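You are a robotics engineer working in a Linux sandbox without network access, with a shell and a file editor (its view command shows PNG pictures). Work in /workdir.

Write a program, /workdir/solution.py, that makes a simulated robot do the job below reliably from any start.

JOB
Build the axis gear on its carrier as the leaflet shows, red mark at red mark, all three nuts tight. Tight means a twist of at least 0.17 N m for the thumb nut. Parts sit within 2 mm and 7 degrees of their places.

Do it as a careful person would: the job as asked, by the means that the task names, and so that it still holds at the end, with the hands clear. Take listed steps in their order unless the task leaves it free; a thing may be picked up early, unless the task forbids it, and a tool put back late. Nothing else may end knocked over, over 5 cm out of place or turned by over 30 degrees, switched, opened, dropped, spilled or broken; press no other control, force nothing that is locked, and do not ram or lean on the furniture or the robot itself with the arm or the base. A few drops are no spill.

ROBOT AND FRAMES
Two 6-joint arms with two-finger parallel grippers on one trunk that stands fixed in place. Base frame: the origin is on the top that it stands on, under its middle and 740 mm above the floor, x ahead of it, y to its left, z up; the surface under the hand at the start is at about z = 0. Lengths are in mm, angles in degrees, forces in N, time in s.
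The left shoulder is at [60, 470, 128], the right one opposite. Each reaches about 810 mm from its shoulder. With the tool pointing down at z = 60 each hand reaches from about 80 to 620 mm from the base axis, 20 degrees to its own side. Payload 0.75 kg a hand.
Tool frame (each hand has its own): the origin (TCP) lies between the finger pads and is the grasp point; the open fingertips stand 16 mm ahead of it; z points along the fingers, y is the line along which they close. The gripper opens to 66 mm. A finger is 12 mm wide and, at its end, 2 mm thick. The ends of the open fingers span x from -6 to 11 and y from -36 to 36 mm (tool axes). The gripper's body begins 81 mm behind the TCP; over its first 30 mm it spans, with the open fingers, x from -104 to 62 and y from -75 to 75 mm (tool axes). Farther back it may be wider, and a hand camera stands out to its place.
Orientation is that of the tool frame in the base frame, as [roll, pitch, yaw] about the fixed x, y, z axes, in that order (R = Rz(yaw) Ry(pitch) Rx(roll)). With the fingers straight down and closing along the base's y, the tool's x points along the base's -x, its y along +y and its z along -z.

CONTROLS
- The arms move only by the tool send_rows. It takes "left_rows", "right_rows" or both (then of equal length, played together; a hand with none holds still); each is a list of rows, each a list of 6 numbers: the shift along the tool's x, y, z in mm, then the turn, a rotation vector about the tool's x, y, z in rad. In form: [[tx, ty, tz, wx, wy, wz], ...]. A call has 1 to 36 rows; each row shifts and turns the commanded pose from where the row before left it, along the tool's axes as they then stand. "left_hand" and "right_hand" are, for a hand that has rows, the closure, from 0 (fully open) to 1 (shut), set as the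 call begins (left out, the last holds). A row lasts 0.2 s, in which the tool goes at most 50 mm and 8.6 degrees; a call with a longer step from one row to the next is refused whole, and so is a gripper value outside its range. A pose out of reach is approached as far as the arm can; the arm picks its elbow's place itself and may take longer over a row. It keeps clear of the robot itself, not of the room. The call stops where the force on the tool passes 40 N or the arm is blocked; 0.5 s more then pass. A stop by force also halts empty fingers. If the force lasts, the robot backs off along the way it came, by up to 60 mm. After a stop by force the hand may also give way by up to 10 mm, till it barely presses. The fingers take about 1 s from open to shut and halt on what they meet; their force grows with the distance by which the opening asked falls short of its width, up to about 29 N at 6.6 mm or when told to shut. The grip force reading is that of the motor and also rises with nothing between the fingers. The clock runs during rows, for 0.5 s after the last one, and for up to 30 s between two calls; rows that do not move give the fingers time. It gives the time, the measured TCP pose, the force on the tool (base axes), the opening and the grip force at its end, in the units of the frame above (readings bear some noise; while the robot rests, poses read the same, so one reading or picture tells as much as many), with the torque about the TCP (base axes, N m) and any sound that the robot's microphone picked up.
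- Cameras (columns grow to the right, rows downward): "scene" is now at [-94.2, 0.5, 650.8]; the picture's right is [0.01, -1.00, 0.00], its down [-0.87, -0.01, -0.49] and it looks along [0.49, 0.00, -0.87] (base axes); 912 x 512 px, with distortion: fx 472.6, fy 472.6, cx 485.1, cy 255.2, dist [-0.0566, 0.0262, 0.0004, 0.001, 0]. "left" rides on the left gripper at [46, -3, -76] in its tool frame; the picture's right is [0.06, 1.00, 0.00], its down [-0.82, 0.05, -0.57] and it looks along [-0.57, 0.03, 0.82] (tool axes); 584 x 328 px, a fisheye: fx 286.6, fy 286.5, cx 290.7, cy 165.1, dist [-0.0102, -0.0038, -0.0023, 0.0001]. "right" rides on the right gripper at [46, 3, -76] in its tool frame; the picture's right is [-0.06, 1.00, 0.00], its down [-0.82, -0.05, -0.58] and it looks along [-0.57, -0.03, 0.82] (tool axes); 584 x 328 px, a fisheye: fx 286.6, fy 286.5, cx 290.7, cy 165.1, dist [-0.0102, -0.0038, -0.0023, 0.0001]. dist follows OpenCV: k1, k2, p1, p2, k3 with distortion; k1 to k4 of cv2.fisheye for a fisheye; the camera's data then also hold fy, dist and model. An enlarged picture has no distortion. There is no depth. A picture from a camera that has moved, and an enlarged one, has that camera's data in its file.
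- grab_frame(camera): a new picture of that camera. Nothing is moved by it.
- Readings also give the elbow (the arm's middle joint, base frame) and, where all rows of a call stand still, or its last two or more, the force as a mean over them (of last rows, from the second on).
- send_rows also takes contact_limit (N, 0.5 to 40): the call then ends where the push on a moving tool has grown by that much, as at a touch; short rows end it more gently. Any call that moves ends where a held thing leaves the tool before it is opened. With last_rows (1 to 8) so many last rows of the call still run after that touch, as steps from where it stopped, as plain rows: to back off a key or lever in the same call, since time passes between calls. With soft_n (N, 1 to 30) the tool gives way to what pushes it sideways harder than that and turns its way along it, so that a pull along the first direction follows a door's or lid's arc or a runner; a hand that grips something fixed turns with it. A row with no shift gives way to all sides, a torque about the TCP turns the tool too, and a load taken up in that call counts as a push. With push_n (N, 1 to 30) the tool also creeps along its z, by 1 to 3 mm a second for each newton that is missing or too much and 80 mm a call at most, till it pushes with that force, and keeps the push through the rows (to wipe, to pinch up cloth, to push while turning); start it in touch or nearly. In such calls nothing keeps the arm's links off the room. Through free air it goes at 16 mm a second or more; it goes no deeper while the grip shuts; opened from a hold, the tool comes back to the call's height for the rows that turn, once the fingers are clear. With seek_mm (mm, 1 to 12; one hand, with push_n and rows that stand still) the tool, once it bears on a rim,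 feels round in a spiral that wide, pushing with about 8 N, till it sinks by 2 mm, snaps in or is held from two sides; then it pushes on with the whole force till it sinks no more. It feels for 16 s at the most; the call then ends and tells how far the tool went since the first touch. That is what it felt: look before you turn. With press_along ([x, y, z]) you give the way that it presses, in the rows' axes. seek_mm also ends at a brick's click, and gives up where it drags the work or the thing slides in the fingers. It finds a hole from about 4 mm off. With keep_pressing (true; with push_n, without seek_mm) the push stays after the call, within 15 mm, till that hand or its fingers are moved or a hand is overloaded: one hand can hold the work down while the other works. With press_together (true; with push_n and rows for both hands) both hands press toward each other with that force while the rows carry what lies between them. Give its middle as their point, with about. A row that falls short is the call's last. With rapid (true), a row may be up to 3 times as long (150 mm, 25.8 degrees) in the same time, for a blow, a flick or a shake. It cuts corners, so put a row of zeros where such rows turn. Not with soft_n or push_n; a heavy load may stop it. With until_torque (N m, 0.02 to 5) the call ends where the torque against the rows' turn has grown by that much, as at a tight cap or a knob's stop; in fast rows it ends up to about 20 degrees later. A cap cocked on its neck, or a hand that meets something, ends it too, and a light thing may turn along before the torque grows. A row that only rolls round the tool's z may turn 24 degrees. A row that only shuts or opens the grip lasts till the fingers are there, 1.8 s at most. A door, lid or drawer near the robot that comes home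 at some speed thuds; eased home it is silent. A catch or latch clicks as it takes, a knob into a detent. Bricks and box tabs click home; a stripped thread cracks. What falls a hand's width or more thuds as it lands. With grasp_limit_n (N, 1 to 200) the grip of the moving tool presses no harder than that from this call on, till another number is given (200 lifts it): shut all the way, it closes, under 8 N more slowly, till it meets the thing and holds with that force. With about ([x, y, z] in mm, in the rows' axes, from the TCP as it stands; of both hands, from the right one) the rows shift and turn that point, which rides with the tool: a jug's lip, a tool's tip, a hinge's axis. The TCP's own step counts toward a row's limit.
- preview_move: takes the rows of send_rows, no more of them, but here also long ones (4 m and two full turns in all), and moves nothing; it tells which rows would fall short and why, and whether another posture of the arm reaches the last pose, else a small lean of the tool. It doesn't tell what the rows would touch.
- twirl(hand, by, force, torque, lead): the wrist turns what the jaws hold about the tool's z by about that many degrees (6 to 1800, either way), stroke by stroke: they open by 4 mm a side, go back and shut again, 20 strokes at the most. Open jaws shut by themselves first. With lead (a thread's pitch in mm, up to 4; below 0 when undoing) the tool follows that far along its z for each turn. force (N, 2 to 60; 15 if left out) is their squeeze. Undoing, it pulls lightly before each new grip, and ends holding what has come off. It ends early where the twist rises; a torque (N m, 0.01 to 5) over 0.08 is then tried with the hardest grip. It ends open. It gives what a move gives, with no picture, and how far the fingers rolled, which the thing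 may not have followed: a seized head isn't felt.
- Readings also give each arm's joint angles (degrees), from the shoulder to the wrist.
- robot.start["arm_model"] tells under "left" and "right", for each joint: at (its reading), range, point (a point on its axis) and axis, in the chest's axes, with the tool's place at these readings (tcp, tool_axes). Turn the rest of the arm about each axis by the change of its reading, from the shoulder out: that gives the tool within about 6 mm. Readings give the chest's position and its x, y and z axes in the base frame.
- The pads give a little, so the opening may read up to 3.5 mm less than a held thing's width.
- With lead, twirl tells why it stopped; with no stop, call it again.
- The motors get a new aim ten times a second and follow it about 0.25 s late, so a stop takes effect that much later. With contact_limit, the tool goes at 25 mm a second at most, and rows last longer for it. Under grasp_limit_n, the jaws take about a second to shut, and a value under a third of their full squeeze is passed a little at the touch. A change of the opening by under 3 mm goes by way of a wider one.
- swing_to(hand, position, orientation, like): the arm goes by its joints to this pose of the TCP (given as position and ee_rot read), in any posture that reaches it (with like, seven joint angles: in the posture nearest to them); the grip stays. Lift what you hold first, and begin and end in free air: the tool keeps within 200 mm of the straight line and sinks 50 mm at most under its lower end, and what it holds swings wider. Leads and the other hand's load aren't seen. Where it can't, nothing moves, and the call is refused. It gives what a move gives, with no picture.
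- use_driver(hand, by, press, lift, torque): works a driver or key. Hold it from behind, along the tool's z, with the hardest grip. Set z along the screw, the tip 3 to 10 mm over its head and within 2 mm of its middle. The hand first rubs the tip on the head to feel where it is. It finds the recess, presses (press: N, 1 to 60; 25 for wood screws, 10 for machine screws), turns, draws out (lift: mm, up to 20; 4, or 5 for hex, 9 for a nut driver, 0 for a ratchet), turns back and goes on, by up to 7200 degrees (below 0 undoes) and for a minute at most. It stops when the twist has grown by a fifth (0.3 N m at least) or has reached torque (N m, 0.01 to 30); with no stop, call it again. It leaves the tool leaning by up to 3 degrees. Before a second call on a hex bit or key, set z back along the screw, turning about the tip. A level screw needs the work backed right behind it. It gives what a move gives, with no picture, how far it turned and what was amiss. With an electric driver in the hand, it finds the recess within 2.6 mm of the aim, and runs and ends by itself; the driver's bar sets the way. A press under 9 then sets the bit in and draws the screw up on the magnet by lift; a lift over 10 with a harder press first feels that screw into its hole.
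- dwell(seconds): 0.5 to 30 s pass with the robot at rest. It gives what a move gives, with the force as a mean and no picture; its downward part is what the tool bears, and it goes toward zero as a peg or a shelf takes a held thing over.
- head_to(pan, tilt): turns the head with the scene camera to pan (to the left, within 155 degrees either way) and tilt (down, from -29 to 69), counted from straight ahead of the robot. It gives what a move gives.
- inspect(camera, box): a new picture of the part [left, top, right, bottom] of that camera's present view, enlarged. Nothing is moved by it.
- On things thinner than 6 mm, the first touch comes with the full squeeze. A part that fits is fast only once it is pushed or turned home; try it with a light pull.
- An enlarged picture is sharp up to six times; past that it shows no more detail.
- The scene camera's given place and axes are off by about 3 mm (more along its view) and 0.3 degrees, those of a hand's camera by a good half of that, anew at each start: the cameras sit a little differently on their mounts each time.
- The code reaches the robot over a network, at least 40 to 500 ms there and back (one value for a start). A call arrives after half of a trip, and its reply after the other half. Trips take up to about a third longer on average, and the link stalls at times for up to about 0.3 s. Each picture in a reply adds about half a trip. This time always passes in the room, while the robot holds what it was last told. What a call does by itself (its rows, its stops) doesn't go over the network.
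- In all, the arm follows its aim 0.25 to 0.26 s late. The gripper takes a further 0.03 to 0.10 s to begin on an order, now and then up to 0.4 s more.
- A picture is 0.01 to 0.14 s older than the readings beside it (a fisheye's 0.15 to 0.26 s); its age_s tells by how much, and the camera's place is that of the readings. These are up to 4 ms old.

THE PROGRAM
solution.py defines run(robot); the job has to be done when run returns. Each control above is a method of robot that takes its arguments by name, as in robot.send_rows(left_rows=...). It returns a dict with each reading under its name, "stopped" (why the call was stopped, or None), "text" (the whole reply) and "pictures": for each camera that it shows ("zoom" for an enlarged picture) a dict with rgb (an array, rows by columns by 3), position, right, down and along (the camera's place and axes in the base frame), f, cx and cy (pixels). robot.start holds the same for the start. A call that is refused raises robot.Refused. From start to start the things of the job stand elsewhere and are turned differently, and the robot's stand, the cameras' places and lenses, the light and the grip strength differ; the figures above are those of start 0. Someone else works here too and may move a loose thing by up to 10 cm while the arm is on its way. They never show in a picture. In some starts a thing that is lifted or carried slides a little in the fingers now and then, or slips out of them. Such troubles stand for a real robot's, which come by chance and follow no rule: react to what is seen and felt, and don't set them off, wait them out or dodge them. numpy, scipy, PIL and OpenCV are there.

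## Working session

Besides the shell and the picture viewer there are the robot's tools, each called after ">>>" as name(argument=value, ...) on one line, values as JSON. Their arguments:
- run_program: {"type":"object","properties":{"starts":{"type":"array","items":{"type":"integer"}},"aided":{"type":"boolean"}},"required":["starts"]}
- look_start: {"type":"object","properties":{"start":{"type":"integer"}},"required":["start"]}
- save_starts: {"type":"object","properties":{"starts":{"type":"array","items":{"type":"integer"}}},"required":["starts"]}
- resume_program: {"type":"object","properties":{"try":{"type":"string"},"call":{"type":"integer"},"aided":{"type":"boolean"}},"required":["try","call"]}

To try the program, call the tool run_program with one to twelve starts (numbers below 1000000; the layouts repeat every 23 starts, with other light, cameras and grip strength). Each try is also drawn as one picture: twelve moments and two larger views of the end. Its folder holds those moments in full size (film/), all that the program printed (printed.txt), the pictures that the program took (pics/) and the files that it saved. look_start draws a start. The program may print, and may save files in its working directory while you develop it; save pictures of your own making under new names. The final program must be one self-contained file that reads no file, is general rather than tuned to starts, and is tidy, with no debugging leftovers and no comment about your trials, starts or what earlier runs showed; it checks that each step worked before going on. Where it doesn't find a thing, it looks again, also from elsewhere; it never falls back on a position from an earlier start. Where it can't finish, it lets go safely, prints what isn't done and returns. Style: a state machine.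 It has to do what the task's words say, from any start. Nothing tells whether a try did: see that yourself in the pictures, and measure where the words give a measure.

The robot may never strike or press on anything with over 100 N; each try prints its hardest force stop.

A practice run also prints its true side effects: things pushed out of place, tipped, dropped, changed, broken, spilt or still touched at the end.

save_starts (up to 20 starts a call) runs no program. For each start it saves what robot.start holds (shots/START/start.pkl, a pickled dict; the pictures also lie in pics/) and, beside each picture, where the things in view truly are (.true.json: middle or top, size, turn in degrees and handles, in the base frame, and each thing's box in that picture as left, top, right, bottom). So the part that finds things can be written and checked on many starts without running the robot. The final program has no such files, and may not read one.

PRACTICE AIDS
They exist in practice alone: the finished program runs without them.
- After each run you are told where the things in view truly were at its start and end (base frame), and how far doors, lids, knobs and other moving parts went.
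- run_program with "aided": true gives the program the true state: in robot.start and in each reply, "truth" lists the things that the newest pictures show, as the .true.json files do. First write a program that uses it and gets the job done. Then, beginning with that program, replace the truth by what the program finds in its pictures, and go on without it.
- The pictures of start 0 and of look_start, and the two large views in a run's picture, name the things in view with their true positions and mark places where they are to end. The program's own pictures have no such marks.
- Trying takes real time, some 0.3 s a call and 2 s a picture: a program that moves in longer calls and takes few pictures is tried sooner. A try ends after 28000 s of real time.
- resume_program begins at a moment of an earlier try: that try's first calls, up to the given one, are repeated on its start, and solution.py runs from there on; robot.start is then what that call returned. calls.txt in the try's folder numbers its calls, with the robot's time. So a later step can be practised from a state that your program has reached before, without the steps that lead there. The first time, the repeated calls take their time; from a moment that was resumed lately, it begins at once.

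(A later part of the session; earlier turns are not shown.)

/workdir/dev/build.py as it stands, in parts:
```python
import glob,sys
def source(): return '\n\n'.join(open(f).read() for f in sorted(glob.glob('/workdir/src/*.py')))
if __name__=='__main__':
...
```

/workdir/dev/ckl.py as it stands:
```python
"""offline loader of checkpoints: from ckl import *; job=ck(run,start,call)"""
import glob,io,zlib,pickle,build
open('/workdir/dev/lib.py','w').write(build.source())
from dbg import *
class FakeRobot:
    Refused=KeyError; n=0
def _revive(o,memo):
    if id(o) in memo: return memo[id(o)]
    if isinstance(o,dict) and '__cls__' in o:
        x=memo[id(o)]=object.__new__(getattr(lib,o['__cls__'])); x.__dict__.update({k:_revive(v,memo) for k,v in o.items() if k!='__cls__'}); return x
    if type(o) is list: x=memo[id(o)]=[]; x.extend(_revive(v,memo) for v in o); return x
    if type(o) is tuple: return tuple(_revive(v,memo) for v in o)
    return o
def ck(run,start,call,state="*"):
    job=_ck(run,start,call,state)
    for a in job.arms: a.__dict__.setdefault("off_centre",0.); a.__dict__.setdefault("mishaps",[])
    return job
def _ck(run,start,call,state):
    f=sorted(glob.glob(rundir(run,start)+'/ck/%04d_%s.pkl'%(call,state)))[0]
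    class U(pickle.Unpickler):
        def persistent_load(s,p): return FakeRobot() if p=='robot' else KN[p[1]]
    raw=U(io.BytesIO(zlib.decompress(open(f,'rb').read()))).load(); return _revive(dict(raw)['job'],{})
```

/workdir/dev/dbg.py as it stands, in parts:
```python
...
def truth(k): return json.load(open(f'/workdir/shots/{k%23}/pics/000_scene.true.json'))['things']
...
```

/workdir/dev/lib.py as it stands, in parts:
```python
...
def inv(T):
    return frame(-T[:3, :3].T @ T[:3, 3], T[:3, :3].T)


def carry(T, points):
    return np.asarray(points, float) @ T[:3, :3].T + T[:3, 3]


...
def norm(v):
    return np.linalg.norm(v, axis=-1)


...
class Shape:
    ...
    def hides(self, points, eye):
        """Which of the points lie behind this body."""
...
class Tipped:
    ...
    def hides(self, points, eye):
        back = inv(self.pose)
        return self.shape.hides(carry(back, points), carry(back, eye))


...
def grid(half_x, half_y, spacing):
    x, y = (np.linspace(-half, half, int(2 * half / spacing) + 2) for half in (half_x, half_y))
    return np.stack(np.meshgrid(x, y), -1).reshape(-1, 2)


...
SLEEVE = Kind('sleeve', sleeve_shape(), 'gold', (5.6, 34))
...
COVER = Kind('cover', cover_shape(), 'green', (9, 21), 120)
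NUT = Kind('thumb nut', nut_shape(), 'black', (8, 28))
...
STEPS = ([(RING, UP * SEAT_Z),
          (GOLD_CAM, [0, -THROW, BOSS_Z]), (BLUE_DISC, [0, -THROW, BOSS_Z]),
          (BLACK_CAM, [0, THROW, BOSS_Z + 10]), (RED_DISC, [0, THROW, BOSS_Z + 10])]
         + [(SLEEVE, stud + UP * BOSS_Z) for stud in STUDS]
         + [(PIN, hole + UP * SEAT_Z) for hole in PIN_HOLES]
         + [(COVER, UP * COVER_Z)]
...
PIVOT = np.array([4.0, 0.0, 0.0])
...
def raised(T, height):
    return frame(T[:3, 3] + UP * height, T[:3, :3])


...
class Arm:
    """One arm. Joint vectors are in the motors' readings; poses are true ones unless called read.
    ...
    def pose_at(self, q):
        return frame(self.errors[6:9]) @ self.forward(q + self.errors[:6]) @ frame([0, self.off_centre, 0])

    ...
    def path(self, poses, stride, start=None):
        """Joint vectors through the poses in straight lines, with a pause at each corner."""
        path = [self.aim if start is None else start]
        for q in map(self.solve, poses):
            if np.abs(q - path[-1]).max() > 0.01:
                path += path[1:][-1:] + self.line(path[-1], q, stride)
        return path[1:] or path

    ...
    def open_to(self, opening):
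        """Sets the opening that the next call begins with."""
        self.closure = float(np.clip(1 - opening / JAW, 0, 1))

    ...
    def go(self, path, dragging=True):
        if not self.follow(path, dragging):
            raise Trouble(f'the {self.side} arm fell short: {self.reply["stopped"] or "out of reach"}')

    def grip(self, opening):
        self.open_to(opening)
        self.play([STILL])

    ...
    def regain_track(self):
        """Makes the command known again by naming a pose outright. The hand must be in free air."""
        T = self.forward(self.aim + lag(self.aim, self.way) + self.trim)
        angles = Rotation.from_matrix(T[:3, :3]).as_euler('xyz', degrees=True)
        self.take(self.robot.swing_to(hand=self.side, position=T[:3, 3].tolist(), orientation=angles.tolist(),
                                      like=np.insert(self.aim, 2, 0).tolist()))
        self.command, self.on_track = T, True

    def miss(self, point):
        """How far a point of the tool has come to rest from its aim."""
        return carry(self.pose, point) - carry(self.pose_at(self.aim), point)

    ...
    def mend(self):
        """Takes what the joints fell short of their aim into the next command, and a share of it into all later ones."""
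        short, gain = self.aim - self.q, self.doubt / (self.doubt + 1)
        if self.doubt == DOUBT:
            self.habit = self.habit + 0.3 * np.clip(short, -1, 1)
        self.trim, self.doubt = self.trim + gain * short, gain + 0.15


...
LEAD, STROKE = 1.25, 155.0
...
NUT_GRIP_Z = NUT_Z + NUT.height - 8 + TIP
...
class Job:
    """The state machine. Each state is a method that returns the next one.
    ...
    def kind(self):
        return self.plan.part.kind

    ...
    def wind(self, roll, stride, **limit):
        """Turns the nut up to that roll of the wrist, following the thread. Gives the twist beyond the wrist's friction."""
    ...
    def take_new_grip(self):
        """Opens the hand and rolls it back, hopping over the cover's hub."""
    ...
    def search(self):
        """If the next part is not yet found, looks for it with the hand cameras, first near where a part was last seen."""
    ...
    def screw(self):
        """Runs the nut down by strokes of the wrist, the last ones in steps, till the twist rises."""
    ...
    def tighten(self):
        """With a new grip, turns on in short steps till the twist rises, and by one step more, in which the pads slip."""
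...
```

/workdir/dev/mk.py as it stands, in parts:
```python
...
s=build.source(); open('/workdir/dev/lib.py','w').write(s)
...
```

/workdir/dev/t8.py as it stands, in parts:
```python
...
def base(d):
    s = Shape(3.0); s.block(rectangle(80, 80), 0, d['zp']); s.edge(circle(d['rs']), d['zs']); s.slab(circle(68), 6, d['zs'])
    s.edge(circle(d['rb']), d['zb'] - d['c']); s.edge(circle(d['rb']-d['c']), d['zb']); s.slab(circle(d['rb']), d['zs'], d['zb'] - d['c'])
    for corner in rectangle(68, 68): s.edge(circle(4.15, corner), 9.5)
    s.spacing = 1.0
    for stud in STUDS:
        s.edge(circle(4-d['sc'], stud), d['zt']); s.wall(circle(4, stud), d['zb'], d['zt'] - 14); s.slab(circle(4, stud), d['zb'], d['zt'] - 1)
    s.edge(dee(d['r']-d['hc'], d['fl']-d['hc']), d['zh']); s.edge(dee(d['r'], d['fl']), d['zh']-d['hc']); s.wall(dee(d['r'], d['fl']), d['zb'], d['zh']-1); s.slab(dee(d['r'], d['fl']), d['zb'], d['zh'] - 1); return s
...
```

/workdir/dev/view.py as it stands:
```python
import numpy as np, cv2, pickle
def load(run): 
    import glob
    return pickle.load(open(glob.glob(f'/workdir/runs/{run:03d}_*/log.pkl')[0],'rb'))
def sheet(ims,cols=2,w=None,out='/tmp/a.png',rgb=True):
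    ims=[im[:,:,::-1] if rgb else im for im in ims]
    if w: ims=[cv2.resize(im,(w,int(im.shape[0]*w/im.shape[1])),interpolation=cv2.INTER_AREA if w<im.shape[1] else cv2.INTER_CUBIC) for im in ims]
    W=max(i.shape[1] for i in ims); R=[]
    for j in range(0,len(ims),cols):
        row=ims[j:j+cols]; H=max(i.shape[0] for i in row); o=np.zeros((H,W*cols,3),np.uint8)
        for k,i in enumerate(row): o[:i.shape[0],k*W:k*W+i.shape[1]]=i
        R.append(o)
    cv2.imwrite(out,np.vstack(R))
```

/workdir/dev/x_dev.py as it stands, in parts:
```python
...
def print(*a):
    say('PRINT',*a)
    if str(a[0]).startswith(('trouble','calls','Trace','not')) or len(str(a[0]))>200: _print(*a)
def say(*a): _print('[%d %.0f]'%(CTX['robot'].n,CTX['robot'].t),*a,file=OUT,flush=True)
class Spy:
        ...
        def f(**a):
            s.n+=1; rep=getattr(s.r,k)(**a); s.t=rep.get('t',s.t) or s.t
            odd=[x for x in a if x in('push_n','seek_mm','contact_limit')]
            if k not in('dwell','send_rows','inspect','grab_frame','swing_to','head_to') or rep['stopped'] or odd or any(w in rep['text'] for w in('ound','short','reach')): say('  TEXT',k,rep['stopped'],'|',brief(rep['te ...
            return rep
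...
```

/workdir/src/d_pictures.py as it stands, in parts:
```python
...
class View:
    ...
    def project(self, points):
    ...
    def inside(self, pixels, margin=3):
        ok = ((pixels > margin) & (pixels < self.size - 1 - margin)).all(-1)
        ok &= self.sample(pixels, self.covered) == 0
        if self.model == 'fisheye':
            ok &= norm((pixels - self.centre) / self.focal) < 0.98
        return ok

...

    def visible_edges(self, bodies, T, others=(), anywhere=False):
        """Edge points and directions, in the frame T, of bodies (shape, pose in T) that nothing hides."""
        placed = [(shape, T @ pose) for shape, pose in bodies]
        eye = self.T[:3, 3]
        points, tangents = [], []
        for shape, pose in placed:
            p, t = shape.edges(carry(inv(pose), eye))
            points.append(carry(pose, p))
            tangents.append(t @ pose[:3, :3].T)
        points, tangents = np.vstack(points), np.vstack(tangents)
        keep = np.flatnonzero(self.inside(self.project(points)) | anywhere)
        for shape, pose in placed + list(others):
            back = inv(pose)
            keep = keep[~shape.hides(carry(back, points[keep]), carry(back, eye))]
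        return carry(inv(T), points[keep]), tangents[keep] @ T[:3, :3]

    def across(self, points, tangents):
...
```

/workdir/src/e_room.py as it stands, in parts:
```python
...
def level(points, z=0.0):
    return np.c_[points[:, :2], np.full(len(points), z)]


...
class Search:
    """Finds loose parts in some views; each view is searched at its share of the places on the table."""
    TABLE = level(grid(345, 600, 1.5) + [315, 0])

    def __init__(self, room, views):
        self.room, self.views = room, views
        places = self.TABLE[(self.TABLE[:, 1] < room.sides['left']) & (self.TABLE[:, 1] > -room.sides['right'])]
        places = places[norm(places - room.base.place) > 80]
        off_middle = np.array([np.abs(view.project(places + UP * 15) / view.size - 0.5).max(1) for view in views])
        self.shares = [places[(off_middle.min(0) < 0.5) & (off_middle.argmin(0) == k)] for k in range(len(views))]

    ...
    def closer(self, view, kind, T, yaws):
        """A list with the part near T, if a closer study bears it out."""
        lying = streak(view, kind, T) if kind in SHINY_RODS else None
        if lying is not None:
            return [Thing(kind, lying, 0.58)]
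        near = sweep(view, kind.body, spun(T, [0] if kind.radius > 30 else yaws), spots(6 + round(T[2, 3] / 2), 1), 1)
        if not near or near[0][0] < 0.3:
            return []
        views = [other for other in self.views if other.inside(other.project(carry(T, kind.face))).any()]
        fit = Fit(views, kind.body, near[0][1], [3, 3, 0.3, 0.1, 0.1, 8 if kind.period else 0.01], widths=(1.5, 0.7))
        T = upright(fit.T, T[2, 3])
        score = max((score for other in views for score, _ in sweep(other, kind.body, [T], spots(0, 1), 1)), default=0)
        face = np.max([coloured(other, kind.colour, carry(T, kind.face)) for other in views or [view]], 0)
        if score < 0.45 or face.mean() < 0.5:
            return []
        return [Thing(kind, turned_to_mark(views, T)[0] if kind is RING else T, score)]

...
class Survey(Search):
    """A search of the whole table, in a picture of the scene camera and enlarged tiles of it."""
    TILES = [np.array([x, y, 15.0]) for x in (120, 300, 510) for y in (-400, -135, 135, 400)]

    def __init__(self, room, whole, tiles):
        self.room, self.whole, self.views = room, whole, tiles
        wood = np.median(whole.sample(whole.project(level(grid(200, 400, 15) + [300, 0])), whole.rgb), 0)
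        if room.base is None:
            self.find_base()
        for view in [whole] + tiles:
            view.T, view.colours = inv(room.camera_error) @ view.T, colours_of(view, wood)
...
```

```bash
cd /workdir/dev; cat x_exp4.py; echo ------; cat x_exp5.py; cat > t49.py <<'E'
from dbg import *
moved=np.array([3,44,4,2,117,54,3,4,5,24,49,3,5,108,2,73.]); land=moved+25*(moved>20)
big=[];small=[]
for k in range(23):
    job=None
    T=truth(k); j=json.load(open(f'/workdir/shots/{k}/pics/000_scene.true.json'))
    if k==0: print(j.keys(),T[0])
E
python t49.py
```

```text
def PATCH0(job):
    job.steps=[s for s in STEPS if s[0] in (SLEEVE,COVER,NUT)]
    sv=Survey.find_parts; Survey.find_parts=lambda s,w:sv(s,[k for k,_ in STEPS if k not in (SLEEVE,COVER,NUT)]+w)
    rel=Job.release; did=[]
    def release(self):
        if self.kind is NUT: say('TWISTS',np.array(self.twists),'idle',np.array(self.idle_twists))
        if len(self.steps)<=2 and self.twists and len(self.steps) not in did:
            CTX['state']='tighten'; arm=self.arm; did.append(len(self.steps))
            try:
                if len(self.steps)==2:
                    self.strokes=0; self.take_new_grip()
                    for roll in np.arange(10,71,10)-STROKE: say('FORWARD',roll+STROKE,'%.2f'%self.wind(roll,5.1))
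                    self.take_new_grip(); arm.go(arm.stroke(carry(arm.pose_at(arm.aim),PIVOT),-60,23.0,hop=12),False)
                    for roll in -60-np.arange(3,46,3): self.wind(roll,5.1); say('REVERSE',roll+60,arm.twist,'q6 %.1f'%arm.q[5])
                    for roll in -105+np.arange(4,73,4): self.wind(roll,5.1); say('AGAIN',roll+60,arm.twist,'q6 %.1f'%arm.q[5])
                else:
                    for thr in (0.17,0.21,0.25,0.3):
                        self.strokes=0; self.take_new_grip(); t=self.wind(42-STROKE,6.1,until_torque=thr); say('LADDER',thr,'fired' if not arm.on_track else 'not','%.2f'%t)
                        if arm.on_track: break
            except Trouble as e: say('EXP',e)
        return rel(self)
    release.__name__='release'; Job.release=release
------
import os
START=int(os.getcwd().split('start')[-1])
DROPS={125:(PIN,NUT),126:(PIN,SLEEVE),130:(PIN,NUT),133:(PIN,COVER),135:(NUT,PIN),136:(PIN,SLEEVE)}
BLIND={135:COVER,136:NUT,133:BLACK_CAM}
def PATCH0(job):
    old=Job.bring; done=set()
    def bring(self):
        if self.kind in DROPS.get(START,()) and self.kind not in done:
            done.add(self.kind); arm=self.arm; T=reachable_height(arm,arm.pose_at(arm.aim),arm.pose[2,3]+64); T=clear_of_pole(T)
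            arm.go(arm.path([reachable_height(arm,arm.pose_at(arm.aim),T[2,3]),T],20.0)); arm.open_to(40); d=unit((self.room.base.place-T[:3,3])*[1,1,0])
            arm.follow(arm.path([frame(d*25)@T],12.0)); arm.grip(0); say('dropped',self.kind.name); raise Trouble('injected drop')
        return old(self)
    bring.__name__='bring'; Job.bring=bring
    if START in BLIND:
        fp=Survey.find_parts
        def find_parts(s,w):
            r=fp(s,w); k=BLIND[START]; mine=[t for t in s.room.loose if t.kind is k and not s.room.on_base(t)]
            if mine: t=min(mine,key=lambda t:t.place[1]); s.room.loose.remove(t); say('blinded',k.name,t.place)
            return r
        Survey.find_parts=find_parts
dict_keys(['time_s', 'things']) {'name': 'pin ring', 'centre': [350.0, 157.0, 13.0], 'size': [136.0, 136.0, 25.0], 'yaw': -92.0, 'tilt': 0, 'foot_top_z': [0.0, 25.0], 'box': [346, 173, 432, 250]}
```

```bash
cd /workdir/dev; cat > t49.py <<'E'
from ckl import *
moved=np.array([3,44,4,2,117,54,3,4,5,24,49,3,5,108,2,73.]); land=moved+25*(moved>20)
out={}
for d in sorted(glob.glob('/workdir/runs/02[015]_start*')):
    run,st=int(d.split('/')[-1][:3]),int(d.split('start')[-1]); f=sorted(glob.glob(d+'/ck/*_calibrate.pkl'))
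    if not f: continue
    job=ck(run,st,int(f[0].split('/')[-1][:4]),'calibrate')
    for t in job.room.loose:
        D=norm(t.place-job.room.base.place); out.setdefault(t.kind.name,[]).append([(D-land<r+t.kind.radius*.7).mean() for r in (68,90,110)])
for k,v in out.items(): print(k,len(v),np.mean(v,0))
E
python t49.py; grep -h -E "REVERSE|FORWARD|LADDER|AGAIN|TWISTS" ../runs/018_start1/trace.txt | cut -c1-60 | head -70 | paste - - - 
```

```text
blue disc 24 [0.03 0.05 0.07]
red disc 24 [0.   0.01 0.01]
black cam 23 [0.09 0.13 0.21]
gold cam 24 [0.18 0.27 0.32]
cover 23 [0.13 0.19 0.25]
sleeve 72 [0.11 0.16 0.22]
thumb nut 71 [0. 0. 0.]
ring 24 [0.16 0.26 0.36]
pin 168 [0.15 0.2  0.27]
[163 290] TWISTS [0.22] idle [0.09 0.1  0.13 0.09 0.12 0.1  	[198 382] TWISTS [0.27] idle [0.09 0.1  0.13 0.09 0.12 0.1  	[203 393] FORWARD 10.0 0.16
[204 394] FORWARD 20.0 0.20	[205 395] FORWARD 30.0 0.09	[206 396] FORWARD 40.0 0.18
[207 397] FORWARD 50.0 0.16	[208 398] FORWARD 60.0 0.24	[209 399] FORWARD 70.0 0.08
[212 405] REVERSE -3 -0.23 q6 62.8	[213 406] REVERSE -6 -0.24 q6 65.4	[214 407] REVERSE -9 -0.28 q6 68.3
[215 408] REVERSE -12 -0.24 q6 71.4	[216 408] REVERSE -15 -0.29 q6 74.1	[217 409] REVERSE -18 -0.29 q6 77.4
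[218 410] REVERSE -21 -0.34 q6 80.2	[219 411] REVERSE -24 -0.32 q6 83.4	[220 411] REVERSE -27 -0.29 q6 86.4
[221 412] REVERSE -30 -0.29 q6 89.6	[222 413] REVERSE -33 -0.22 q6 92.3	[223 414] REVERSE -36 -0.18 q6 95.6
[224 415] REVERSE -39 -0.24 q6 98.3	[225 416] REVERSE -42 -0.25 q6 101.5	[226 416] REVERSE -45 -0.31 q6 104.4
[227 417] AGAIN -41 0.25 q6 101.9	[228 418] AGAIN -37 0.29 q6 97.8	[229 419] AGAIN -33 0.33 q6 93.9
[230 420] AGAIN -29 0.29 q6 90.3	[231 420] AGAIN -25 0.25 q6 85.8	[232 421] AGAIN -21 0.19 q6 81.7
[233 422] AGAIN -17 0.21 q6 77.8	[234 423] AGAIN -13 0.27 q6 73.9	[235 423] AGAIN -9 0.27 q6 70.0
[236 424] AGAIN -5 0.31 q6 66.0	[237 425] AGAIN -1 0.26 q6 62.1	[238 426] AGAIN 3 0.23 q6 57.8
[239 426] AGAIN 7 0.35 q6 54.1	[240 427] AGAIN 11 0.34 q6 50.0	[241 428] AGAIN 15 0.36 q6 46.3
[242 429] AGAIN 19 0.27 q6 42.1	[243 430] AGAIN 23 0.23 q6 37.7	[244 430] AGAIN 27 0.25 q6 34.2
[302 565] TWISTS [0.18] idle [0.09 0.1  0.13 0.09 0.12 0.1  	[306 577] LADDER 0.17 not 0.12	
```

```bash
cd /workdir/dev; for s in 1 4 6 10; do echo "-- $s grip $(grep -h 'grip 0 ->' ../runs/018_start$s/trace.txt | tail -1)"; grep -h -E "LADDER|TWISTS" ../runs/018_start$s/trace.txt | cut -c1-45 | paste -s; for w in FORWARD REVERSE AGAIN; do echo -n "$w "; grep -h $w ../runs/018_start$s/trace.txt | awk '{printf "%s ",$5}'; echo; done; done; cat > t50.py <<'E'
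import glob,re,sys,numpy as np
rows=[]
for d in sorted(sum([glob.glob('/workdir/runs/%03d_start*/trace.txt'%int(a)) for a in sys.argv[1:]],[])):
    L=open(d).read().splitlines(); st=''; g=0; idle=[]; T=[]; side=''
    for l in L:
        if '] ==' in l:
            st=l.split()[3]
            if st=='approach': side=l.split()[6] if 'thumb' in l else ''
        m=re.search(r'grip 0 -> (\S+) (\S+)',l)
        if m: g=float(m[2])
        m=re.search(r'turn pos .* Tz (\S+)',l)
        if m: (idle if st=='screw' else T).append(abs(float(m[1])))
        if 'TWISTS' in l and idle:
            rows.append((g,d.split('/')[3],side,np.median(idle),idle[-1],T)); idle=[]; T=[]
for r in sorted(rows): print('%.0f %s %-5s idle %.2f last %.2f'%r[:5],' '.join('%.2f'%x for x in r[5]))
E
python t50.py 19 20 21
```

```text
-- 1 grip [267 469]   grip 0 -> 20.3 25.6
[163 290] TWISTS [0.22] idle [0.09 0.1  0.13 	[198 382] TWISTS [0.27] idle [0.09 0.1  0.13 	[302 565] TWISTS [0.18] idle [0.09 0.1  0.13 	[306 577] LADDER 0.17 not 0.12
FORWARD 0.16 0.20 0.09 0.18 0.16 0.24 0.08 
REVERSE -0.23 -0.24 -0.28 -0.24 -0.29 -0.29 -0.34 -0.32 -0.29 -0.29 -0.22 -0.18 -0.24 -0.25 -0.31 
AGAIN 0.25 0.29 0.33 0.29 0.25 0.19 0.21 0.27 0.27 0.31 0.26 0.23 0.35 0.34 0.36 0.27 0.23 0.25 
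-- 4 grip [274 503]   grip 0 -> 20.7 23.8
[165 309] TWISTS [0.2] idle [0.09 0.11 0.12 0	[221 444] TWISTS [0.25] idle [0.09 0.11 0.12 	[305 596] TWISTS [0.23] idle [0.09 0.11 0.12 	[309 606] LADDER 0.17 fired 0.12	[316 622] LADDER 0.21 not -0.04
FORWARD 0.16 0.27 0.20 0.11 0.21 0.24 0.14 
REVERSE -0.23 -0.24 -0.33 -0.34 -0.32 -0.36 -0.31 -0.22 -0.24 -0.2 -0.18 -0.18 -0.13 -0.14 -0.11 
AGAIN 0.17 0.22 0.23 0.2 0.27 0.28 0.26 0.3 0.33 0.36 0.26 0.32 0.32 0.38 0.37 0.34 0.28 0.27 
-- 6 grip [247 433]   grip 0 -> 20.5 31.6
[153 269] TWISTS [0.29] idle [0.09 0.13 0.1  	[192 371] TWISTS [0.29] idle [0.09 0.13 0.1  	[306 570] TWISTS [0.04 0.08 0.29] idle [0.09 	[308 574] LADDER 0.17 fired 0.12	[312 582] LADDER 0.21 not 0.30
FORWARD 0.27 0.33 0.31 0.19 0.33 0.28 0.36 
REVERSE -0.26 -0.41 -0.4 -0.49 -0.32 -0.35 -0.34 -0.31 -0.27 -0.27 -0.24 -0.17 -0.19 -0.14 -0.16 
AGAIN 0.19 0.18 0.22 0.23 0.21 0.29 0.39 0.43 0.42 0.45 0.39 0.41 0.37 0.46 0.45 0.43 0.37 0.33 
-- 10 grip [250 531]   grip 0 -> 20.5 33.0
[156 328] TWISTS [0.25] idle [0.09 0.09 0.07 	[193 445] TWISTS [0.31] idle [0.09 0.09 0.07 	[278 630] TWISTS [0.26] idle [0.09 0.09 0.07 	[280 636] LADDER 0.17 fired 0.12	[287 655] LADDER 0.21 not 0.23
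FORWARD 0.16 0.30 0.11 0.23 0.17 0.01 0.12 
REVERSE -0.34 -0.32 -0.29 -0.35 -0.42 -0.42 -0.35 -0.31 -0.3 -0.27 -0.23 -0.21 -0.2 -0.18 -0.15 
AGAIN 0.19 0.21 0.23 0.26 0.29 0.29 0.33 0.4 0.34 0.34 0.34 0.3 0.38 0.4 0.4 0.32 0.29 0.23 
22 021_start120 left  idle 0.10 last 0.27 0.18 0.21 0.19 0.08
22 021_start120 left  idle 0.21 last 0.24 0.17 0.19 0.22 0.20 0.18 0.21 0.26 0.13 0.18 0.24 0.23
22 021_start120 right idle 0.08 last 0.25 0.15 0.21 0.16 0.04 0.17 0.22 0.21 0.21 0.27 0.25
22 021_start125 right idle 0.12 last 0.30 0.21 0.29 0.28 0.26 0.27 0.24 0.23
22 021_start120 left  idle 0.09 last 0.22 0.25 0.26 0.20 0.24 0.03 0.17 0.20 0.22 0.35
22 021_start125 right idle 0.12 last 0.26 0.32 0.29
22 021_start120 left  idle 0.20 last 0.22 0.15 0.14 0.26 0.08
23 020_start115 right idle 0.11 last 0.22 0.33 0.31
23 020_start115 right idle 0.11 last 0.26 0.24 0.25 0.22 0.20 0.06
23 020_start115 right idle 0.25 last 0.25 0.24 0.22 0.24 0.30 0.22 0.32 0.26
24 020_start115 right idle 0.10 last 0.23 0.28 0.31
24 020_start117 left  idle 0.09 last 0.33 0.38 0.32
24 020_start117 right idle 0.08 last 0.30 0.31 0.31
24 020_start117 left  idle 0.10 last 0.24 0.32 0.24
25 021_start122 left  idle 0.10 last 0.25 0.32 0.21
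25 021_start126 left  idle 0.10 last 0.25 0.19 0.19 0.28 0.15 0.22 0.20 0.26 0.34
25 020_start127 right idle 0.08 last 0.27 0.22 0.27 0.22 0.25 0.22 0.28
25 020_start127 right idle 0.08 last 0.31 0.14 0.23 0.29
25 021_start122 left  idle 0.10 last 0.26 0.16 0.28 0.36
25 021_start126 left  idle 0.10 last 0.24 0.35 0.23
25 020_start127 right idle 0.07 last 0.26 0.32 0.29
25 021_start122 right idle 0.09 last 0.18 0.20 0.18 0.06 0.26 0.16 0.24 0.28
26 021_start126 right idle 0.08 last 0.22 0.28 0.29 0.28 0.27 0.28 0.31
29 019_start108 right idle 0.07 last 0.25 0.29 0.31 0.06
29 019_start108 left  idle 0.28 last 0.28 0.21 0.22 0.25 0.27 0.24 0.23 0.29 0.25 0.22
29 019_start108 left  idle 0.09 last 0.29 0.34 0.22 0.25
29 019_start108 left  idle 0.09 last 0.28 0.32 0.24 0.30
32 019_start100 right idle 0.10 last 0.33 0.36 0.44 0.44
32 019_start111 left  idle 0.12 last 0.24 0.35 0.36 0.32
32 019_start100 left  idle 0.09 last 0.31 0.36 0.33 0.30
32 019_start111 left  idle 0.11 last 0.17 0.38 0.18 0.32
32 019_start100 left  idle 0.11 last 0.30 0.37 0.26 0.32
32 019_start111 left  idle 0.11 last 0.28 0.21 0.25 0.34 0.22
32 021_start133 left  idle 0.12 last 0.27 0.42 0.39
33 020_start124 left  idle 0.08 last 0.32 0.07 0.09 0.10 0.15 0.14 0.11 0.10 0.31 0.36
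33 020_start128 right idle 0.11 last 0.40 0.33 0.36
33 020_start128 right idle 0.11 last 0.31 0.43 0.38
33 020_start128 right idle 0.11 last 0.34 0.33 0.40
33 020_start129 right idle 0.10 last 0.36 0.30 0.35
33 021_start130 left  idle 0.10 last 0.34 0.37 0.36
33 019_start109 left  idle 0.10 last 0.23 0.41 0.22 0.27
33 020_start124 right idle 0.08 last 0.27 0.36 0.42
33 020_start129 right idle 0.09 last 0.44 0.32 0.36
33 021_start133 left  idle 0.12 last 0.41 0.27 0.31 0.32 0.28
33 019_start109 right idle 0.07 last 0.06 0.32 0.31 0.11
33 020_start124 left  idle 0.07 last 0.29 0.37 0.34
33 019_start109 left  idle 0.10 last 0.24 0.09 0.15 0.13 0.11 0.17 0.17 0.16 0.12 0.39 0.27 0.35
33 021_start130 left  idle 0.10 last 0.42 0.34 0.35
34 021_start133 left  idle 0.12 last 0.29 0.33 0.25
34 020_start129 right idle 0.09 last 0.40 0.30 0.40
```

```bash
cd /workdir/dev; python - <<'E'
import re
def sub(p,old,new):
    p='/workdir/src/'+p; s=open(p).read(); assert s.count(old)==1,(p,old,s.count(old)); open(p,'w').write(s.replace(old,new))
sub('d_pictures.py','''        keep = np.flatnonzero(self.inside(self.project(points)) | anywhere)
        for shape, pose in placed + list(others):
            back = inv(pose)
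            keep = keep[~shape.hides(carry(back, points[keep]), carry(back, eye))]
        return carry(inv(T), points[keep]), tangents[keep] @ T[:3, :3]
''','''        keep = np.flatnonzero(self.inside(self.project(points)) | anywhere)
        keep = keep[self.in_sight(points[keep], placed + list(others))]
        return carry(inv(T), points[keep]), tangents[keep] @ T[:3, :3]
''')
sub('d_pictures.py','''    def visible_edges(self''','''    def in_sight(self, points, bodies):
        """Which of the points none of the bodies (shape, pose) hides."""
        seen = np.ones(len(points), bool)
        for shape, pose in bodies:
            back = inv(pose)
            seen[seen] = ~shape.hides(carry(back, points[seen]), carry(back, self.T[:3, 3]))
        return seen

    def visible_edges(self''')
sub('e_room.py','''        if score < 0.45 or face.mean() < 0.5:''','''        face &= view.in_sight(carry(T, kind.face), [(thing.kind.shape, thing.T) for thing in self.room.built])
        if score < 0.45 or face.mean() < 0.5:''')
sub('e_room.py','level(grid(345, 600, 1.5) + [315, 0])','level(grid(355, 600, 1.5) + [305, 0])')
sub('e_room.py','for x in (120, 300, 510)','for x in (70, 275, 500)')
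E
cat > x_exp7.py <<'E'
import os
START=int(os.getcwd().split('start')[-1])
def PATCH0(job):
    job.steps=[s for s in STEPS if s[0] in (SLEEVE,COVER,NUT)]
    sv=Survey.find_parts; Survey.find_parts=lambda s,w:sv(s,[k for k,_ in STEPS if k not in (SLEEVE,COVER,NUT)]+w)
    play=Arm.play
    def p2(self,rows,**o):
        if CTX.get('limit'): o['grasp_limit_n']=CTX['limit']
        return play(self,rows,**o)
    Arm.play=p2
    rel=Job.release
    def release(self):
        if self.kind is not NUT: return rel(self)
        arm=self.arm; REC=[]; weak=START in (120,125)
        def hop(roll):
            pivot=carry(self.seen,np.r_[self.steps[0][1][:2],NUT_GRIP_Z]); arm.open_to(32)
            if not arm.on_track:
                arm.go([arm.aim]+arm.path([raised(arm.pose_at(arm.aim),16)],8.0)); arm.regain_track()
            for _ in range(4):
                arm.go([arm.aim]+arm.hop(pivot,roll),dragging=False); miss=arm.miss(PIVOT)
                if miss[2]<6: arm.mend()
                if norm(miss[:2])<2.2 and -4<miss[2]<3: break
        def row(): return [arm.sign*arm.q[5],arm.twist,arm.width,arm.reply[arm.side+'_grip_force'],*(carry(arm.pose,PIVOT)-carry(arm.pose_at(arm.aim),PIVOT)),*arm.reply[arm.side+'_contact_force']]
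        def unwind():
            CTX['state']='exp'; CTX['limit']=200; hop(-60); arm.grip(0); R=[row()]
            for roll in -60-np.arange(4,65,4): self.wind(roll,5.1); R.append(row())
            self.wind(-150,12.); R.append(row()); return np.array(R)
        try:
            REC.append(('natural',list(self.twists),unwind()))
            for c in range(12):
                P=(c+START)%4; CTX['limit']=200 if weak else 21.5; self.thread=.2; self.strokes=0; self.twists=[]; CTX['state']='screw'
                self.take_new_grip(); st=self.screw()
                if P==1:
                    while st.__name__!='release': st=st()
                if P==2:
                    for k in range(4): self.strokes=0; self.tighten()
                if P==3:
                    for k in range(2): self.take_new_grip(); self.twists.append(self.wind(60-STROKE,23.))
                g=arm.reply[arm.side+'_grip_force']; REC.append(('P%d'%P,list(self.twists),unwind(),g)); pickle.dump(REC,open('rec.pkl','wb'))
        except Trouble as e: say('EXP',e); print('trouble exp',e)
        pickle.dump(REC,open('rec.pkl','wb')); CTX['limit']=200; arm.grip(32); raise SystemExit
    release.__name__='release'; Job.release=release
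E
python mk.py --x x_exp7.py
```

```text
['approach', 'begin', 'bring', 'calibrate', 'check', 'choose', 'finish', 'grasp', 'insert', 'let_go', 'recover', 'release', 'screw', 'search', 'set_down', 'survey', 'tighten']
```

>>> run_program(starts=[100,111,128,129,142,144,120,125])

```text
start 100: the program ran to its end; ended at 467 s after 262 calls; force stops 0; side effects: none; picture: runs/026_start100/film.png
truly, at the start (base frame, mm): pin ring middle [204.0, 174.0, 13.0], turned 164.0 degrees; gold cam middle [399.0, -169.0, 5.0], turned 109.0 degrees; blue disc middle [227.0, 380.0, 5.0], turned 36.0 degrees; black cam middle [381.0, 244.0, 5.0], turned -156.0 degrees; red disc middle [506.0, 385.0, 5.0], turned 173.0 degrees; ring pin middle [340.0, 131.0, 24.0], turned 68.0 degrees; ring pin middle [179.0, 50.0, 24.0], turned 81.0 degrees; ring pin middle [302.0, -361.0, 24.0], turned 123.0 degrees; ring pin middle [144.0, -307.0, 24.0], turned 102.0 degrees; ring pin middle [446.0, 81.0, 24.0], turned -137.0 degrees; ring pin middle [423.0, -212.0, 24.0], turned -173.0 degrees; ring pin middle [187.0, -308.0, 24.0], turned -142.0 degrees; roller sleeve middle [432.0, -106.0, 17.0], turned 17.0 degrees; roller sleeve middle [436.0, -44.0, 17.0], turned 72.0 degrees; roller sleeve middle [212.0, -390.0, 17.0], turned -171.0 degrees; carrier cover middle [134.0, -75.0, 11.0], turned -48.0 degrees
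truly, at the end (base frame, mm): pin ring middle [204.0, 174.0, 13.0], turned 164.0 degrees; gold cam middle [399.0, -169.0, 5.0], turned 109.0 degrees; blue disc middle [227.0, 380.0, 5.0], turned 36.0 degrees; black cam middle [381.0, 244.0, 5.0], turned -156.0 degrees; red disc middle [506.0, 385.0, 5.0], turned 173.0 degrees; ring pin middle [340.0, 131.0, 24.0], turned 68.0 degrees; ring pin middle [179.0, 50.0, 24.0], turned 81.0 degrees; ring pin middle [302.0, -361.0, 24.0], turned 123.0 degrees; ring pin middle [144.0, -307.0, 24.0], turned 102.0 degrees; ring pin middle [446.0, 81.0, 24.0], turned -137.0 degrees; ring pin middle [423.0, -212.0, 24.0], turned -173.0 degrees; ring pin middle [187.0, -308.0, 24.0], turned -142.0 degrees; roller sleeve middle [291.0, 44.0, 49.0], turned 58.0 degrees; roller sleeve middle [333.0, 20.0, 49.0], turned 42.0 degrees; roller sleeve middle [291.0, -4.0, 49.0], turned -141.0 degrees; carrier cover middle [76.0, -88.0, 11.0], turned -47.0 degrees
trouble: the cover is not where it was
trouble: no free way leads there
trouble: no free way leads there
trouble: no free way leads there
trouble: no free way leads there
trouble: no free way leads there
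trouble: no free way leads there
trouble: no free way leads there
trouble: no free way leads there
trouble: no free way leads there
calls 262 real 963 s left 4

start 111: the program ran to its end; ended at 559 s after 280 calls; force stops 0; side effects: none; picture: runs/026_start111/film.png
truly, at the start (base frame, mm): pin ring middle [303.0, 410.0, 13.0], turned 111.0 degrees; gold cam middle [316.0, 214.0, 5.0], turned 94.0 degrees; blue disc middle [152.0, 105.0, 5.0], turned 42.0 degrees; black cam middle [251.0, 278.0, 5.0], turned 156.0 degrees; red disc middle [439.0, 246.0, 5.0], turned -81.0 degrees; ring pin middle [352.0, -387.0, 24.0], turned -128.0 degrees; ring pin middle [501.0, -186.0, 24.0], turned -126.0 degrees; ring pin middle [393.0, 48.0, 24.0], turned -139.0 degrees; ring pin middle [178.0, -236.0, 24.0], turned -65.0 degrees; ring pin middle [415.0, 85.0, 24.0], turned 178.0 degrees; ring pin middle [146.0, 13.0, 24.0], turned -114.0 degrees; ring pin middle [163.0, -40.0, 24.0], turned -171.0 degrees; roller sleeve middle [418.0, 154.0, 17.0], turned 38.0 degrees; roller sleeve middle [462.0, 131.0, 17.0], turned -108.0 degrees; roller sleeve middle [85.0, -11.0, 17.0], turned 176.0 degrees; carrier cover middle [429.0, -66.0, 11.0], turned 70.0 degrees
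truly, at the end (base frame, mm): pin ring middle [303.0, 410.0, 13.0], turned 111.0 degrees; gold cam middle [316.0, 214.0, 5.0], turned 94.0 degrees; blue disc middle [152.0, 105.0, 5.0], turned 42.0 degrees; black cam middle [251.0, 278.0, 5.0], turned 156.0 degrees; red disc middle [439.0, 246.0, 5.0], turned -81.0 degrees; ring pin middle [352.0, -387.0, 24.0], turned -128.0 degrees; ring pin middle [501.0, -186.0, 24.0], turned -126.0 degrees; ring pin middle [393.0, 48.0, 24.0], turned -139.0 degrees; ring pin middle [178.0, -236.0, 24.0], turned -65.0 degrees; ring pin middle [415.0, 85.0, 24.0], turned 178.0 degrees; ring pin middle [146.0, 13.0, 24.0], turned -114.0 degrees; ring pin middle [163.0, -40.0, 24.0], turned -171.0 degrees; roller sleeve middle [333.0, 70.0, 49.0], turned 36.0 degrees; roller sleeve middle [291.0, 94.0, 49.0], turned -153.0 degrees; roller sleeve middle [291.0, 45.0, 49.0], turned 132.0 degrees; carrier cover middle [301.0, 76.0, 77.0], turned 30.0 degrees
trouble exp the thumb nut is not between the fingers
calls 280 real 865 s left 3

start 128: the program ran to its end; ended at 1040 s after 572 calls; force stops 0; side effects: none; picture: runs/026_start128/film.png
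truly, at the start (base frame, mm): pin ring middle [185.0, 121.0, 13.0], turned 97.0 degrees; gold cam middle [333.0, -173.0, 5.0], turned -78.0 degrees; blue disc middle [152.0, 291.0, 5.0], turned -46.0 degrees; black cam middle [489.0, 27.0, 5.0], turned 110.0 degrees; red disc middle [402.0, 254.0, 5.0], turned 158.0 degrees; ring pin middle [183.0, -163.0, 24.0], turned 85.0 degrees; ring pin middle [192.0, 20.0, 24.0], turned 93.0 degrees; ring pin middle [459.0, -285.0, 24.0], turned 68.0 degrees; ring pin middle [428.0, -169.0, 24.0], turned -153.0 degrees; ring pin middle [462.0, -115.0, 24.0], turned 0.0 degrees; ring pin middle [471.0, -368.0, 24.0], turned -2.0 degrees; ring pin middle [472.0, -509.0, 24.0], turned 68.0 degrees; roller sleeve middle [356.0, 84.0, 17.0], turned -11.0 degrees; roller sleeve middle [517.0, -377.0, 17.0], turned -94.0 degrees; roller sleeve middle [424.0, -366.0, 17.0], turned 52.0 degrees; carrier cover middle [128.0, -94.0, 11.0], turned 67.0 degrees
truly, at the end (base frame, mm): pin ring middle [185.0, 121.0, 13.0], turned 97.0 degrees; gold cam middle [333.0, -173.0, 5.0], turned -78.0 degrees; blue disc middle [152.0, 291.0, 5.0], turned -46.0 degrees; black cam middle [489.0, 27.0, 5.0], turned 110.0 degrees; red disc middle [402.0, 254.0, 5.0], turned 158.0 degrees; ring pin middle [183.0, -163.0, 24.0], turned 85.0 degrees; ring pin middle [192.0, 20.0, 24.0], turned 93.0 degrees; ring pin middle [459.0, -285.0, 24.0], turned 68.0 degrees; ring pin middle [428.0, -169.0, 24.0], turned -153.0 degrees; ring pin middle [462.0, -115.0, 24.0], turned 0.0 degrees; ring pin middle [471.0, -368.0, 24.0], turned -2.0 degrees; ring pin middle [472.0, -509.0, 24.0], turned 68.0 degrees; roller sleeve middle [333.0, -80.0, 49.0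], turned 123.0 degrees; roller sleeve middle [291.0, -105.0, 49.0], turned -35.0 degrees; roller sleeve middle [291.0, -56.0, 49.0], turned 110.0 degrees; carrier cover middle [301.0, -74.0, 77.0], turned 30.0 degrees
calls 572 real 1570 s left 3

start 129: the program ran to its end; ended at 513 s after 289 calls; force stops 0; side effects: none; picture: runs/026_start129/film.png
truly, at the start (base frame, mm): pin ring middle [167.0, 82.0, 13.0], turned -138.0 degrees; gold cam middle [452.0, -10.0, 5.0], turned 36.0 degrees; blue disc middle [164.0, 307.0, 5.0], turned 76.0 degrees; black cam middle [425.0, -66.0, 5.0], turned 2.0 degrees; red disc middle [410.0, 194.0, 5.0], turned -166.0 degrees; ring pin middle [418.0, -123.0, 24.0], turned 172.0 degrees; ring pin middle [205.0, -60.0, 24.0], turned -91.0 degrees; ring pin middle [202.0, -183.0, 24.0], turned -59.0 degrees; ring pin middle [385.0, -212.0, 24.0], turned -78.0 degrees; ring pin middle [427.0, -206.0, 24.0], turned 154.0 degrees; ring pin middle [452.0, -350.0, 24.0], turned 176.0 degrees; ring pin middle [234.0, -175.0, 24.0], turned 40.0 degrees; roller sleeve middle [209.0, -510.0, 17.0], turned -104.0 degrees; roller sleeve middle [145.0, -163.0, 17.0], turned 123.0 degrees; roller sleeve middle [130.0, -105.0, 17.0], turned 102.0 degrees; carrier cover middle [114.0, -314.0, 11.0], turned 167.0 degrees
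truly, at the end (base frame, mm): pin ring middle [167.0, 82.0, 13.0], turned -138.0 degrees; gold cam middle [452.0, -10.0, 5.0], turned 36.0 degrees; blue disc middle [164.0, 307.0, 5.0], turned 76.0 degrees; black cam middle [425.0, -66.0, 5.0], turned 2.0 degrees; red disc middle [410.0, 194.0, 5.0], turned -166.0 degrees; ring pin middle [418.0, -123.0, 24.0], turned 172.0 degrees; ring pin middle [205.0, -60.0, 24.0], turned -91.0 degrees; ring pin middle [202.0, -183.0, 24.0], turned -59.0 degrees; ring pin middle [385.0, -212.0, 24.0], turned -78.0 degrees; ring pin middle [427.0, -206.0, 24.0], turned 154.0 degrees; ring pin middle [452.0, -350.0, 24.0], turned 176.0 degrees; ring pin middle [234.0, -175.0, 24.0], turned 40.0 degrees; roller sleeve middle [291.0, -104.0, 49.0], turned -29.0 degrees; roller sleeve middle [291.0, -55.0, 49.0], turned 124.0 degrees; roller sleeve middle [333.0, -80.0, 49.0], turned 74.0 degrees; carrier cover middle [301.0, -86.0, 77.0], turned 150.0 degrees
trouble exp the thumb nut is not between the fingers
calls 289 real 822 s left 3

start 142: the program ran to its end; ended at 923 s after 628 calls; force stops 0; side effects: none; picture: runs/026_start142/film.png
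truly, at the start (base frame, mm): pin ring middle [89.0, 275.0, 13.0], turned 96.0 degrees; gold cam middle [97.0, -50.0, 5.0], turned 161.0 degrees; blue disc middle [229.0, 420.0, 5.0], turned -5.0 degrees; black cam middle [278.0, 212.0, 5.0], turned -122.0 degrees; red disc middle [377.0, 435.0, 5.0], turned 138.0 degrees; ring pin middle [214.0, 268.0, 24.0], turned -36.0 degrees; ring pin middle [376.0, -282.0, 24.0], turned -123.0 degrees; ring pin middle [442.0, 25.0, 24.0], turned -90.0 degrees; ring pin middle [196.0, 191.0, 24.0], turned 145.0 degrees; ring pin middle [102.0, -206.0, 24.0], turned 118.0 degrees; ring pin middle [86.0, 67.0, 24.0], turned 42.0 degrees; ring pin middle [328.0, -91.0, 24.0], turned -28.0 degrees; roller sleeve middle [383.0, 133.0, 17.0], turned 78.0 degrees; roller sleeve middle [88.0, 130.0, 17.0], turned 125.0 degrees; roller sleeve middle [306.0, -323.0, 17.0], turned 116.0 degrees; carrier cover middle [411.0, -186.0, 11.0], turned -56.0 degrees
truly, at the end (base frame, mm): pin ring middle [89.0, 275.0, 13.0], turned 96.0 degrees; gold cam middle [97.0, -50.0, 5.0], turned 161.0 degrees; blue disc middle [229.0, 420.0, 5.0], turned -5.0 degrees; black cam middle [278.0, 212.0, 5.0], turned -122.0 degrees; red disc middle [377.0, 435.0, 5.0], turned 138.0 degrees; ring pin middle [214.0, 268.0, 24.0], turned -36.0 degrees; ring pin middle [376.0, -282.0, 24.0], turned -123.0 degrees; ring pin middle [442.0, 25.0, 24.0], turned -90.0 degrees; ring pin middle [196.0, 191.0, 24.0], turned 145.0 degrees; ring pin middle [102.0, -206.0, 24.0], turned 118.0 degrees; ring pin middle [86.0, 67.0, 24.0], turned 42.0 degrees; ring pin middle [328.0, -91.0, 24.0], turned -28.0 degrees; roller sleeve middle [283.0, 70.0, 49.0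], turned 78.0 degrees; roller sleeve middle [241.0, 94.0, 49.0], turned 139.0 degrees; roller sleeve middle [241.0, 45.0, 49.0], turned 163.0 degrees; carrier cover middle [262.0, 70.0, 77.0], turned -90.0 degrees
calls 628 real 1414 s left 3

start 144: the program ran to its end; ended at 730 s after 494 calls; force stops 0; side effects: none; picture: runs/026_start144/film.png
truly, at the start (base frame, mm): pin ring middle [163.0, 66.0, 13.0], turned 171.0 degrees; gold cam middle [391.0, 61.0, 5.0], turned 74.0 degrees; blue disc middle [163.0, 285.0, 5.0], turned 64.0 degrees; black cam middle [318.0, 53.0, 5.0], turned 164.0 degrees; red disc middle [386.0, 265.0, 5.0], turned -24.0 degrees; ring pin middle [550.0, -352.0, 24.0], turned 2.0 degrees; ring pin middle [375.0, -205.0, 24.0], turned 3.0 degrees; ring pin middle [136.0, -102.0, 24.0], turned -178.0 degrees; ring pin middle [426.0, -443.0, 24.0], turned -12.0 degrees; ring pin middle [177.0, -123.0, 24.0], turned -162.0 degrees; ring pin middle [447.0, -31.0, 24.0], turned -96.0 degrees; ring pin middle [446.0, -364.0, 24.0], turned 128.0 degrees; roller sleeve middle [384.0, -389.0, 17.0], turned -18.0 degrees; roller sleeve middle [373.0, -285.0, 17.0], turned -58.0 degrees; roller sleeve middle [132.0, -264.0, 17.0], turned -27.0 degrees; carrier cover middle [431.0, -282.0, 11.0], turned -92.0 degrees
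truly, at the end (base frame, mm): pin ring middle [163.0, 66.0, 13.0], turned 171.0 degrees; gold cam middle [391.0, 61.0, 5.0], turned 74.0 degrees; blue disc middle [163.0, 285.0, 5.0], turned 64.0 degrees; black cam middle [318.0, 53.0, 5.0], turned 164.0 degrees; red disc middle [386.0, 265.0, 5.0], turned -24.0 degrees; ring pin middle [550.0, -352.0, 24.0], turned 2.0 degrees; ring pin middle [375.0, -205.0, 24.0], turned 3.0 degrees; ring pin middle [136.0, -102.0, 24.0], turned -178.0 degrees; ring pin middle [426.0, -443.0, 24.0], turned -12.0 degrees; ring pin middle [177.0, -123.0, 24.0], turned -162.0 degrees; ring pin middle [447.0, -31.0, 24.0], turned -96.0 degrees; ring pin middle [446.0, -364.0, 24.0], turned 128.0 degrees; roller sleeve middle [291.0, -104.0, 49.0], turned 27.0 degrees; roller sleeve middle [333.0, -80.0, 49.0], turned -42.0 degrees; roller sleeve middle [291.0, -56.0, 49.0], turned -26.0 degrees; carrier cover middle [312.0, -80.0, 77.0], turned -90.0 degrees
trouble exp the thumb nut is not between the fingers
calls 494 real 1172 s left 3

start 120: the program ran to its end; ended at 422 s after 211 calls; force stops 0; side effects: none; picture: runs/026_start120/film.png
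truly, at the start (base frame, mm): pin ring middle [205.0, 231.0, 13.0], turned 103.0 degrees; gold cam middle [189.0, 103.0, 5.0], turned -79.0 degrees; blue disc middle [355.0, 193.0, 5.0], turned -86.0 degrees; black cam middle [103.0, 349.0, 5.0], turned -21.0 degrees; red disc middle [458.0, 350.0, 5.0], turned 10.0 degrees; ring pin middle [454.0, 44.0, 24.0], turned 148.0 degrees; ring pin middle [397.0, -214.0, 24.0], turned -36.0 degrees; ring pin middle [435.0, -73.0, 24.0], turned 147.0 degrees; ring pin middle [445.0, -354.0, 24.0], turned -37.0 degrees; ring pin middle [147.0, -148.0, 24.0], turned 174.0 degrees; ring pin middle [122.0, 36.0, 24.0], turned 48.0 degrees; ring pin middle [144.0, -219.0, 24.0], turned -111.0 degrees; roller sleeve middle [399.0, -354.0, 17.0], turned 61.0 degrees; roller sleeve middle [441.0, -179.0, 17.0], turned -93.0 degrees; roller sleeve middle [153.0, -33.0, 17.0], turned 31.0 degrees; carrier cover middle [552.0, -284.0, 11.0], turned -97.0 degrees
truly, at the end (base frame, mm): pin ring middle [205.0, 231.0, 13.0], turned 103.0 degrees; gold cam middle [189.0, 103.0, 5.0], turned -79.0 degrees; blue disc middle [355.0, 193.0, 5.0], turned -86.0 degrees; black cam middle [103.0, 349.0, 5.0], turned -21.0 degrees; red disc middle [458.0, 350.0, 5.0], turned 10.0 degrees; ring pin middle [454.0, 44.0, 24.0], turned 148.0 degrees; ring pin middle [397.0, -214.0, 24.0], turned -36.0 degrees; ring pin middle [435.0, -73.0, 24.0], turned 147.0 degrees; ring pin middle [445.0, -354.0, 24.0], turned -37.0 degrees; ring pin middle [147.0, -148.0, 24.0], turned 174.0 degrees; ring pin middle [122.0, 36.0, 24.0], turned 48.0 degrees; ring pin middle [144.0, -219.0, 24.0], turned -111.0 degrees; roller sleeve middle [291.0,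 -4.0, 49.0], turned 104.0 degrees; roller sleeve middle [291.0, 44.0, 49.0], turned -33.0 degrees; roller sleeve middle [333.0, 20.0, 49.0], turned 78.0 degrees; carrier cover middle [301.0, 26.0, 77.0], turned 30.0 degrees
trouble exp the thumb nut is not between the fingers
calls 211 real 654 s left 3

start 125: the program ran to its end; ended at 1007 s after 574 calls; force stops 0; side effects: none; picture: runs/026_start125/film.png
truly, at the start (base frame, mm): pin ring middle [329.0, 184.0, 13.0], turned -81.0 degrees; gold cam middle [148.0, -74.0, 5.0], turned 3.0 degrees; blue disc middle [67.0, 148.0, 5.0], turned -174.0 degrees; black cam middle [170.0, 171.0, 5.0], turned 30.0 degrees; red disc middle [302.0, 378.0, 5.0], turned -2.0 degrees; ring pin middle [240.0, -120.0, 24.0], turned 147.0 degrees; ring pin middle [386.0, -353.0, 24.0], turned 63.0 degrees; ring pin middle [179.0, -318.0, 24.0], turned 151.0 degrees; ring pin middle [376.0, -153.0, 24.0], turned 32.0 degrees; ring pin middle [367.0, -201.0, 24.0], turned 20.0 degrees; ring pin middle [175.0, -126.0, 24.0], turned -119.0 degrees; ring pin middle [430.0, -413.0, 24.0], turned 11.0 degrees; roller sleeve middle [424.0, -168.0, 17.0], turned -123.0 degrees; roller sleeve middle [173.0, 37.0, 17.0], turned 149.0 degrees; roller sleeve middle [477.0, -40.0, 17.0], turned 26.0 degrees; carrier cover middle [469.0, -322.0, 11.0], turned 21.0 degrees
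truly, at the end (base frame, mm): pin ring middle [329.0, 184.0, 13.0], turned -81.0 degrees; gold cam middle [148.0, -74.0, 5.0], turned 3.0 degrees; blue disc middle [67.0, 148.0, 5.0], turned -174.0 degrees; black cam middle [170.0, 171.0, 5.0], turned 30.0 degrees; red disc middle [302.0, 378.0, 5.0], turned -2.0 degrees; ring pin middle [240.0, -120.0, 24.0], turned 147.0 degrees; ring pin middle [386.0, -353.0, 24.0], turned 63.0 degrees; ring pin middle [179.0, -318.0, 24.0], turned 151.0 degrees; ring pin middle [376.0, -153.0, 24.0], turned 32.0 degrees; ring pin middle [367.0, -201.0, 24.0], turned 20.0 degrees; ring pin middle [175.0, -126.0, 24.0], turned -119.0 degrees; ring pin middle [430.0, -413.0, 24.0], turned 11.0 degrees; roller sleeve middle [291.0, -55.0, 49.0], turned -108.0 degrees; roller sleeve middle [291.0, -6.0, 49.0], turned 151.0 degrees; roller sleeve middle [333.0, -30.0, 49.0], turned 12.0 degrees; carrier cover middle [301.0, -24.0, 77.0], turned 30.0 degrees
calls 574 real 1470 s left 3
```

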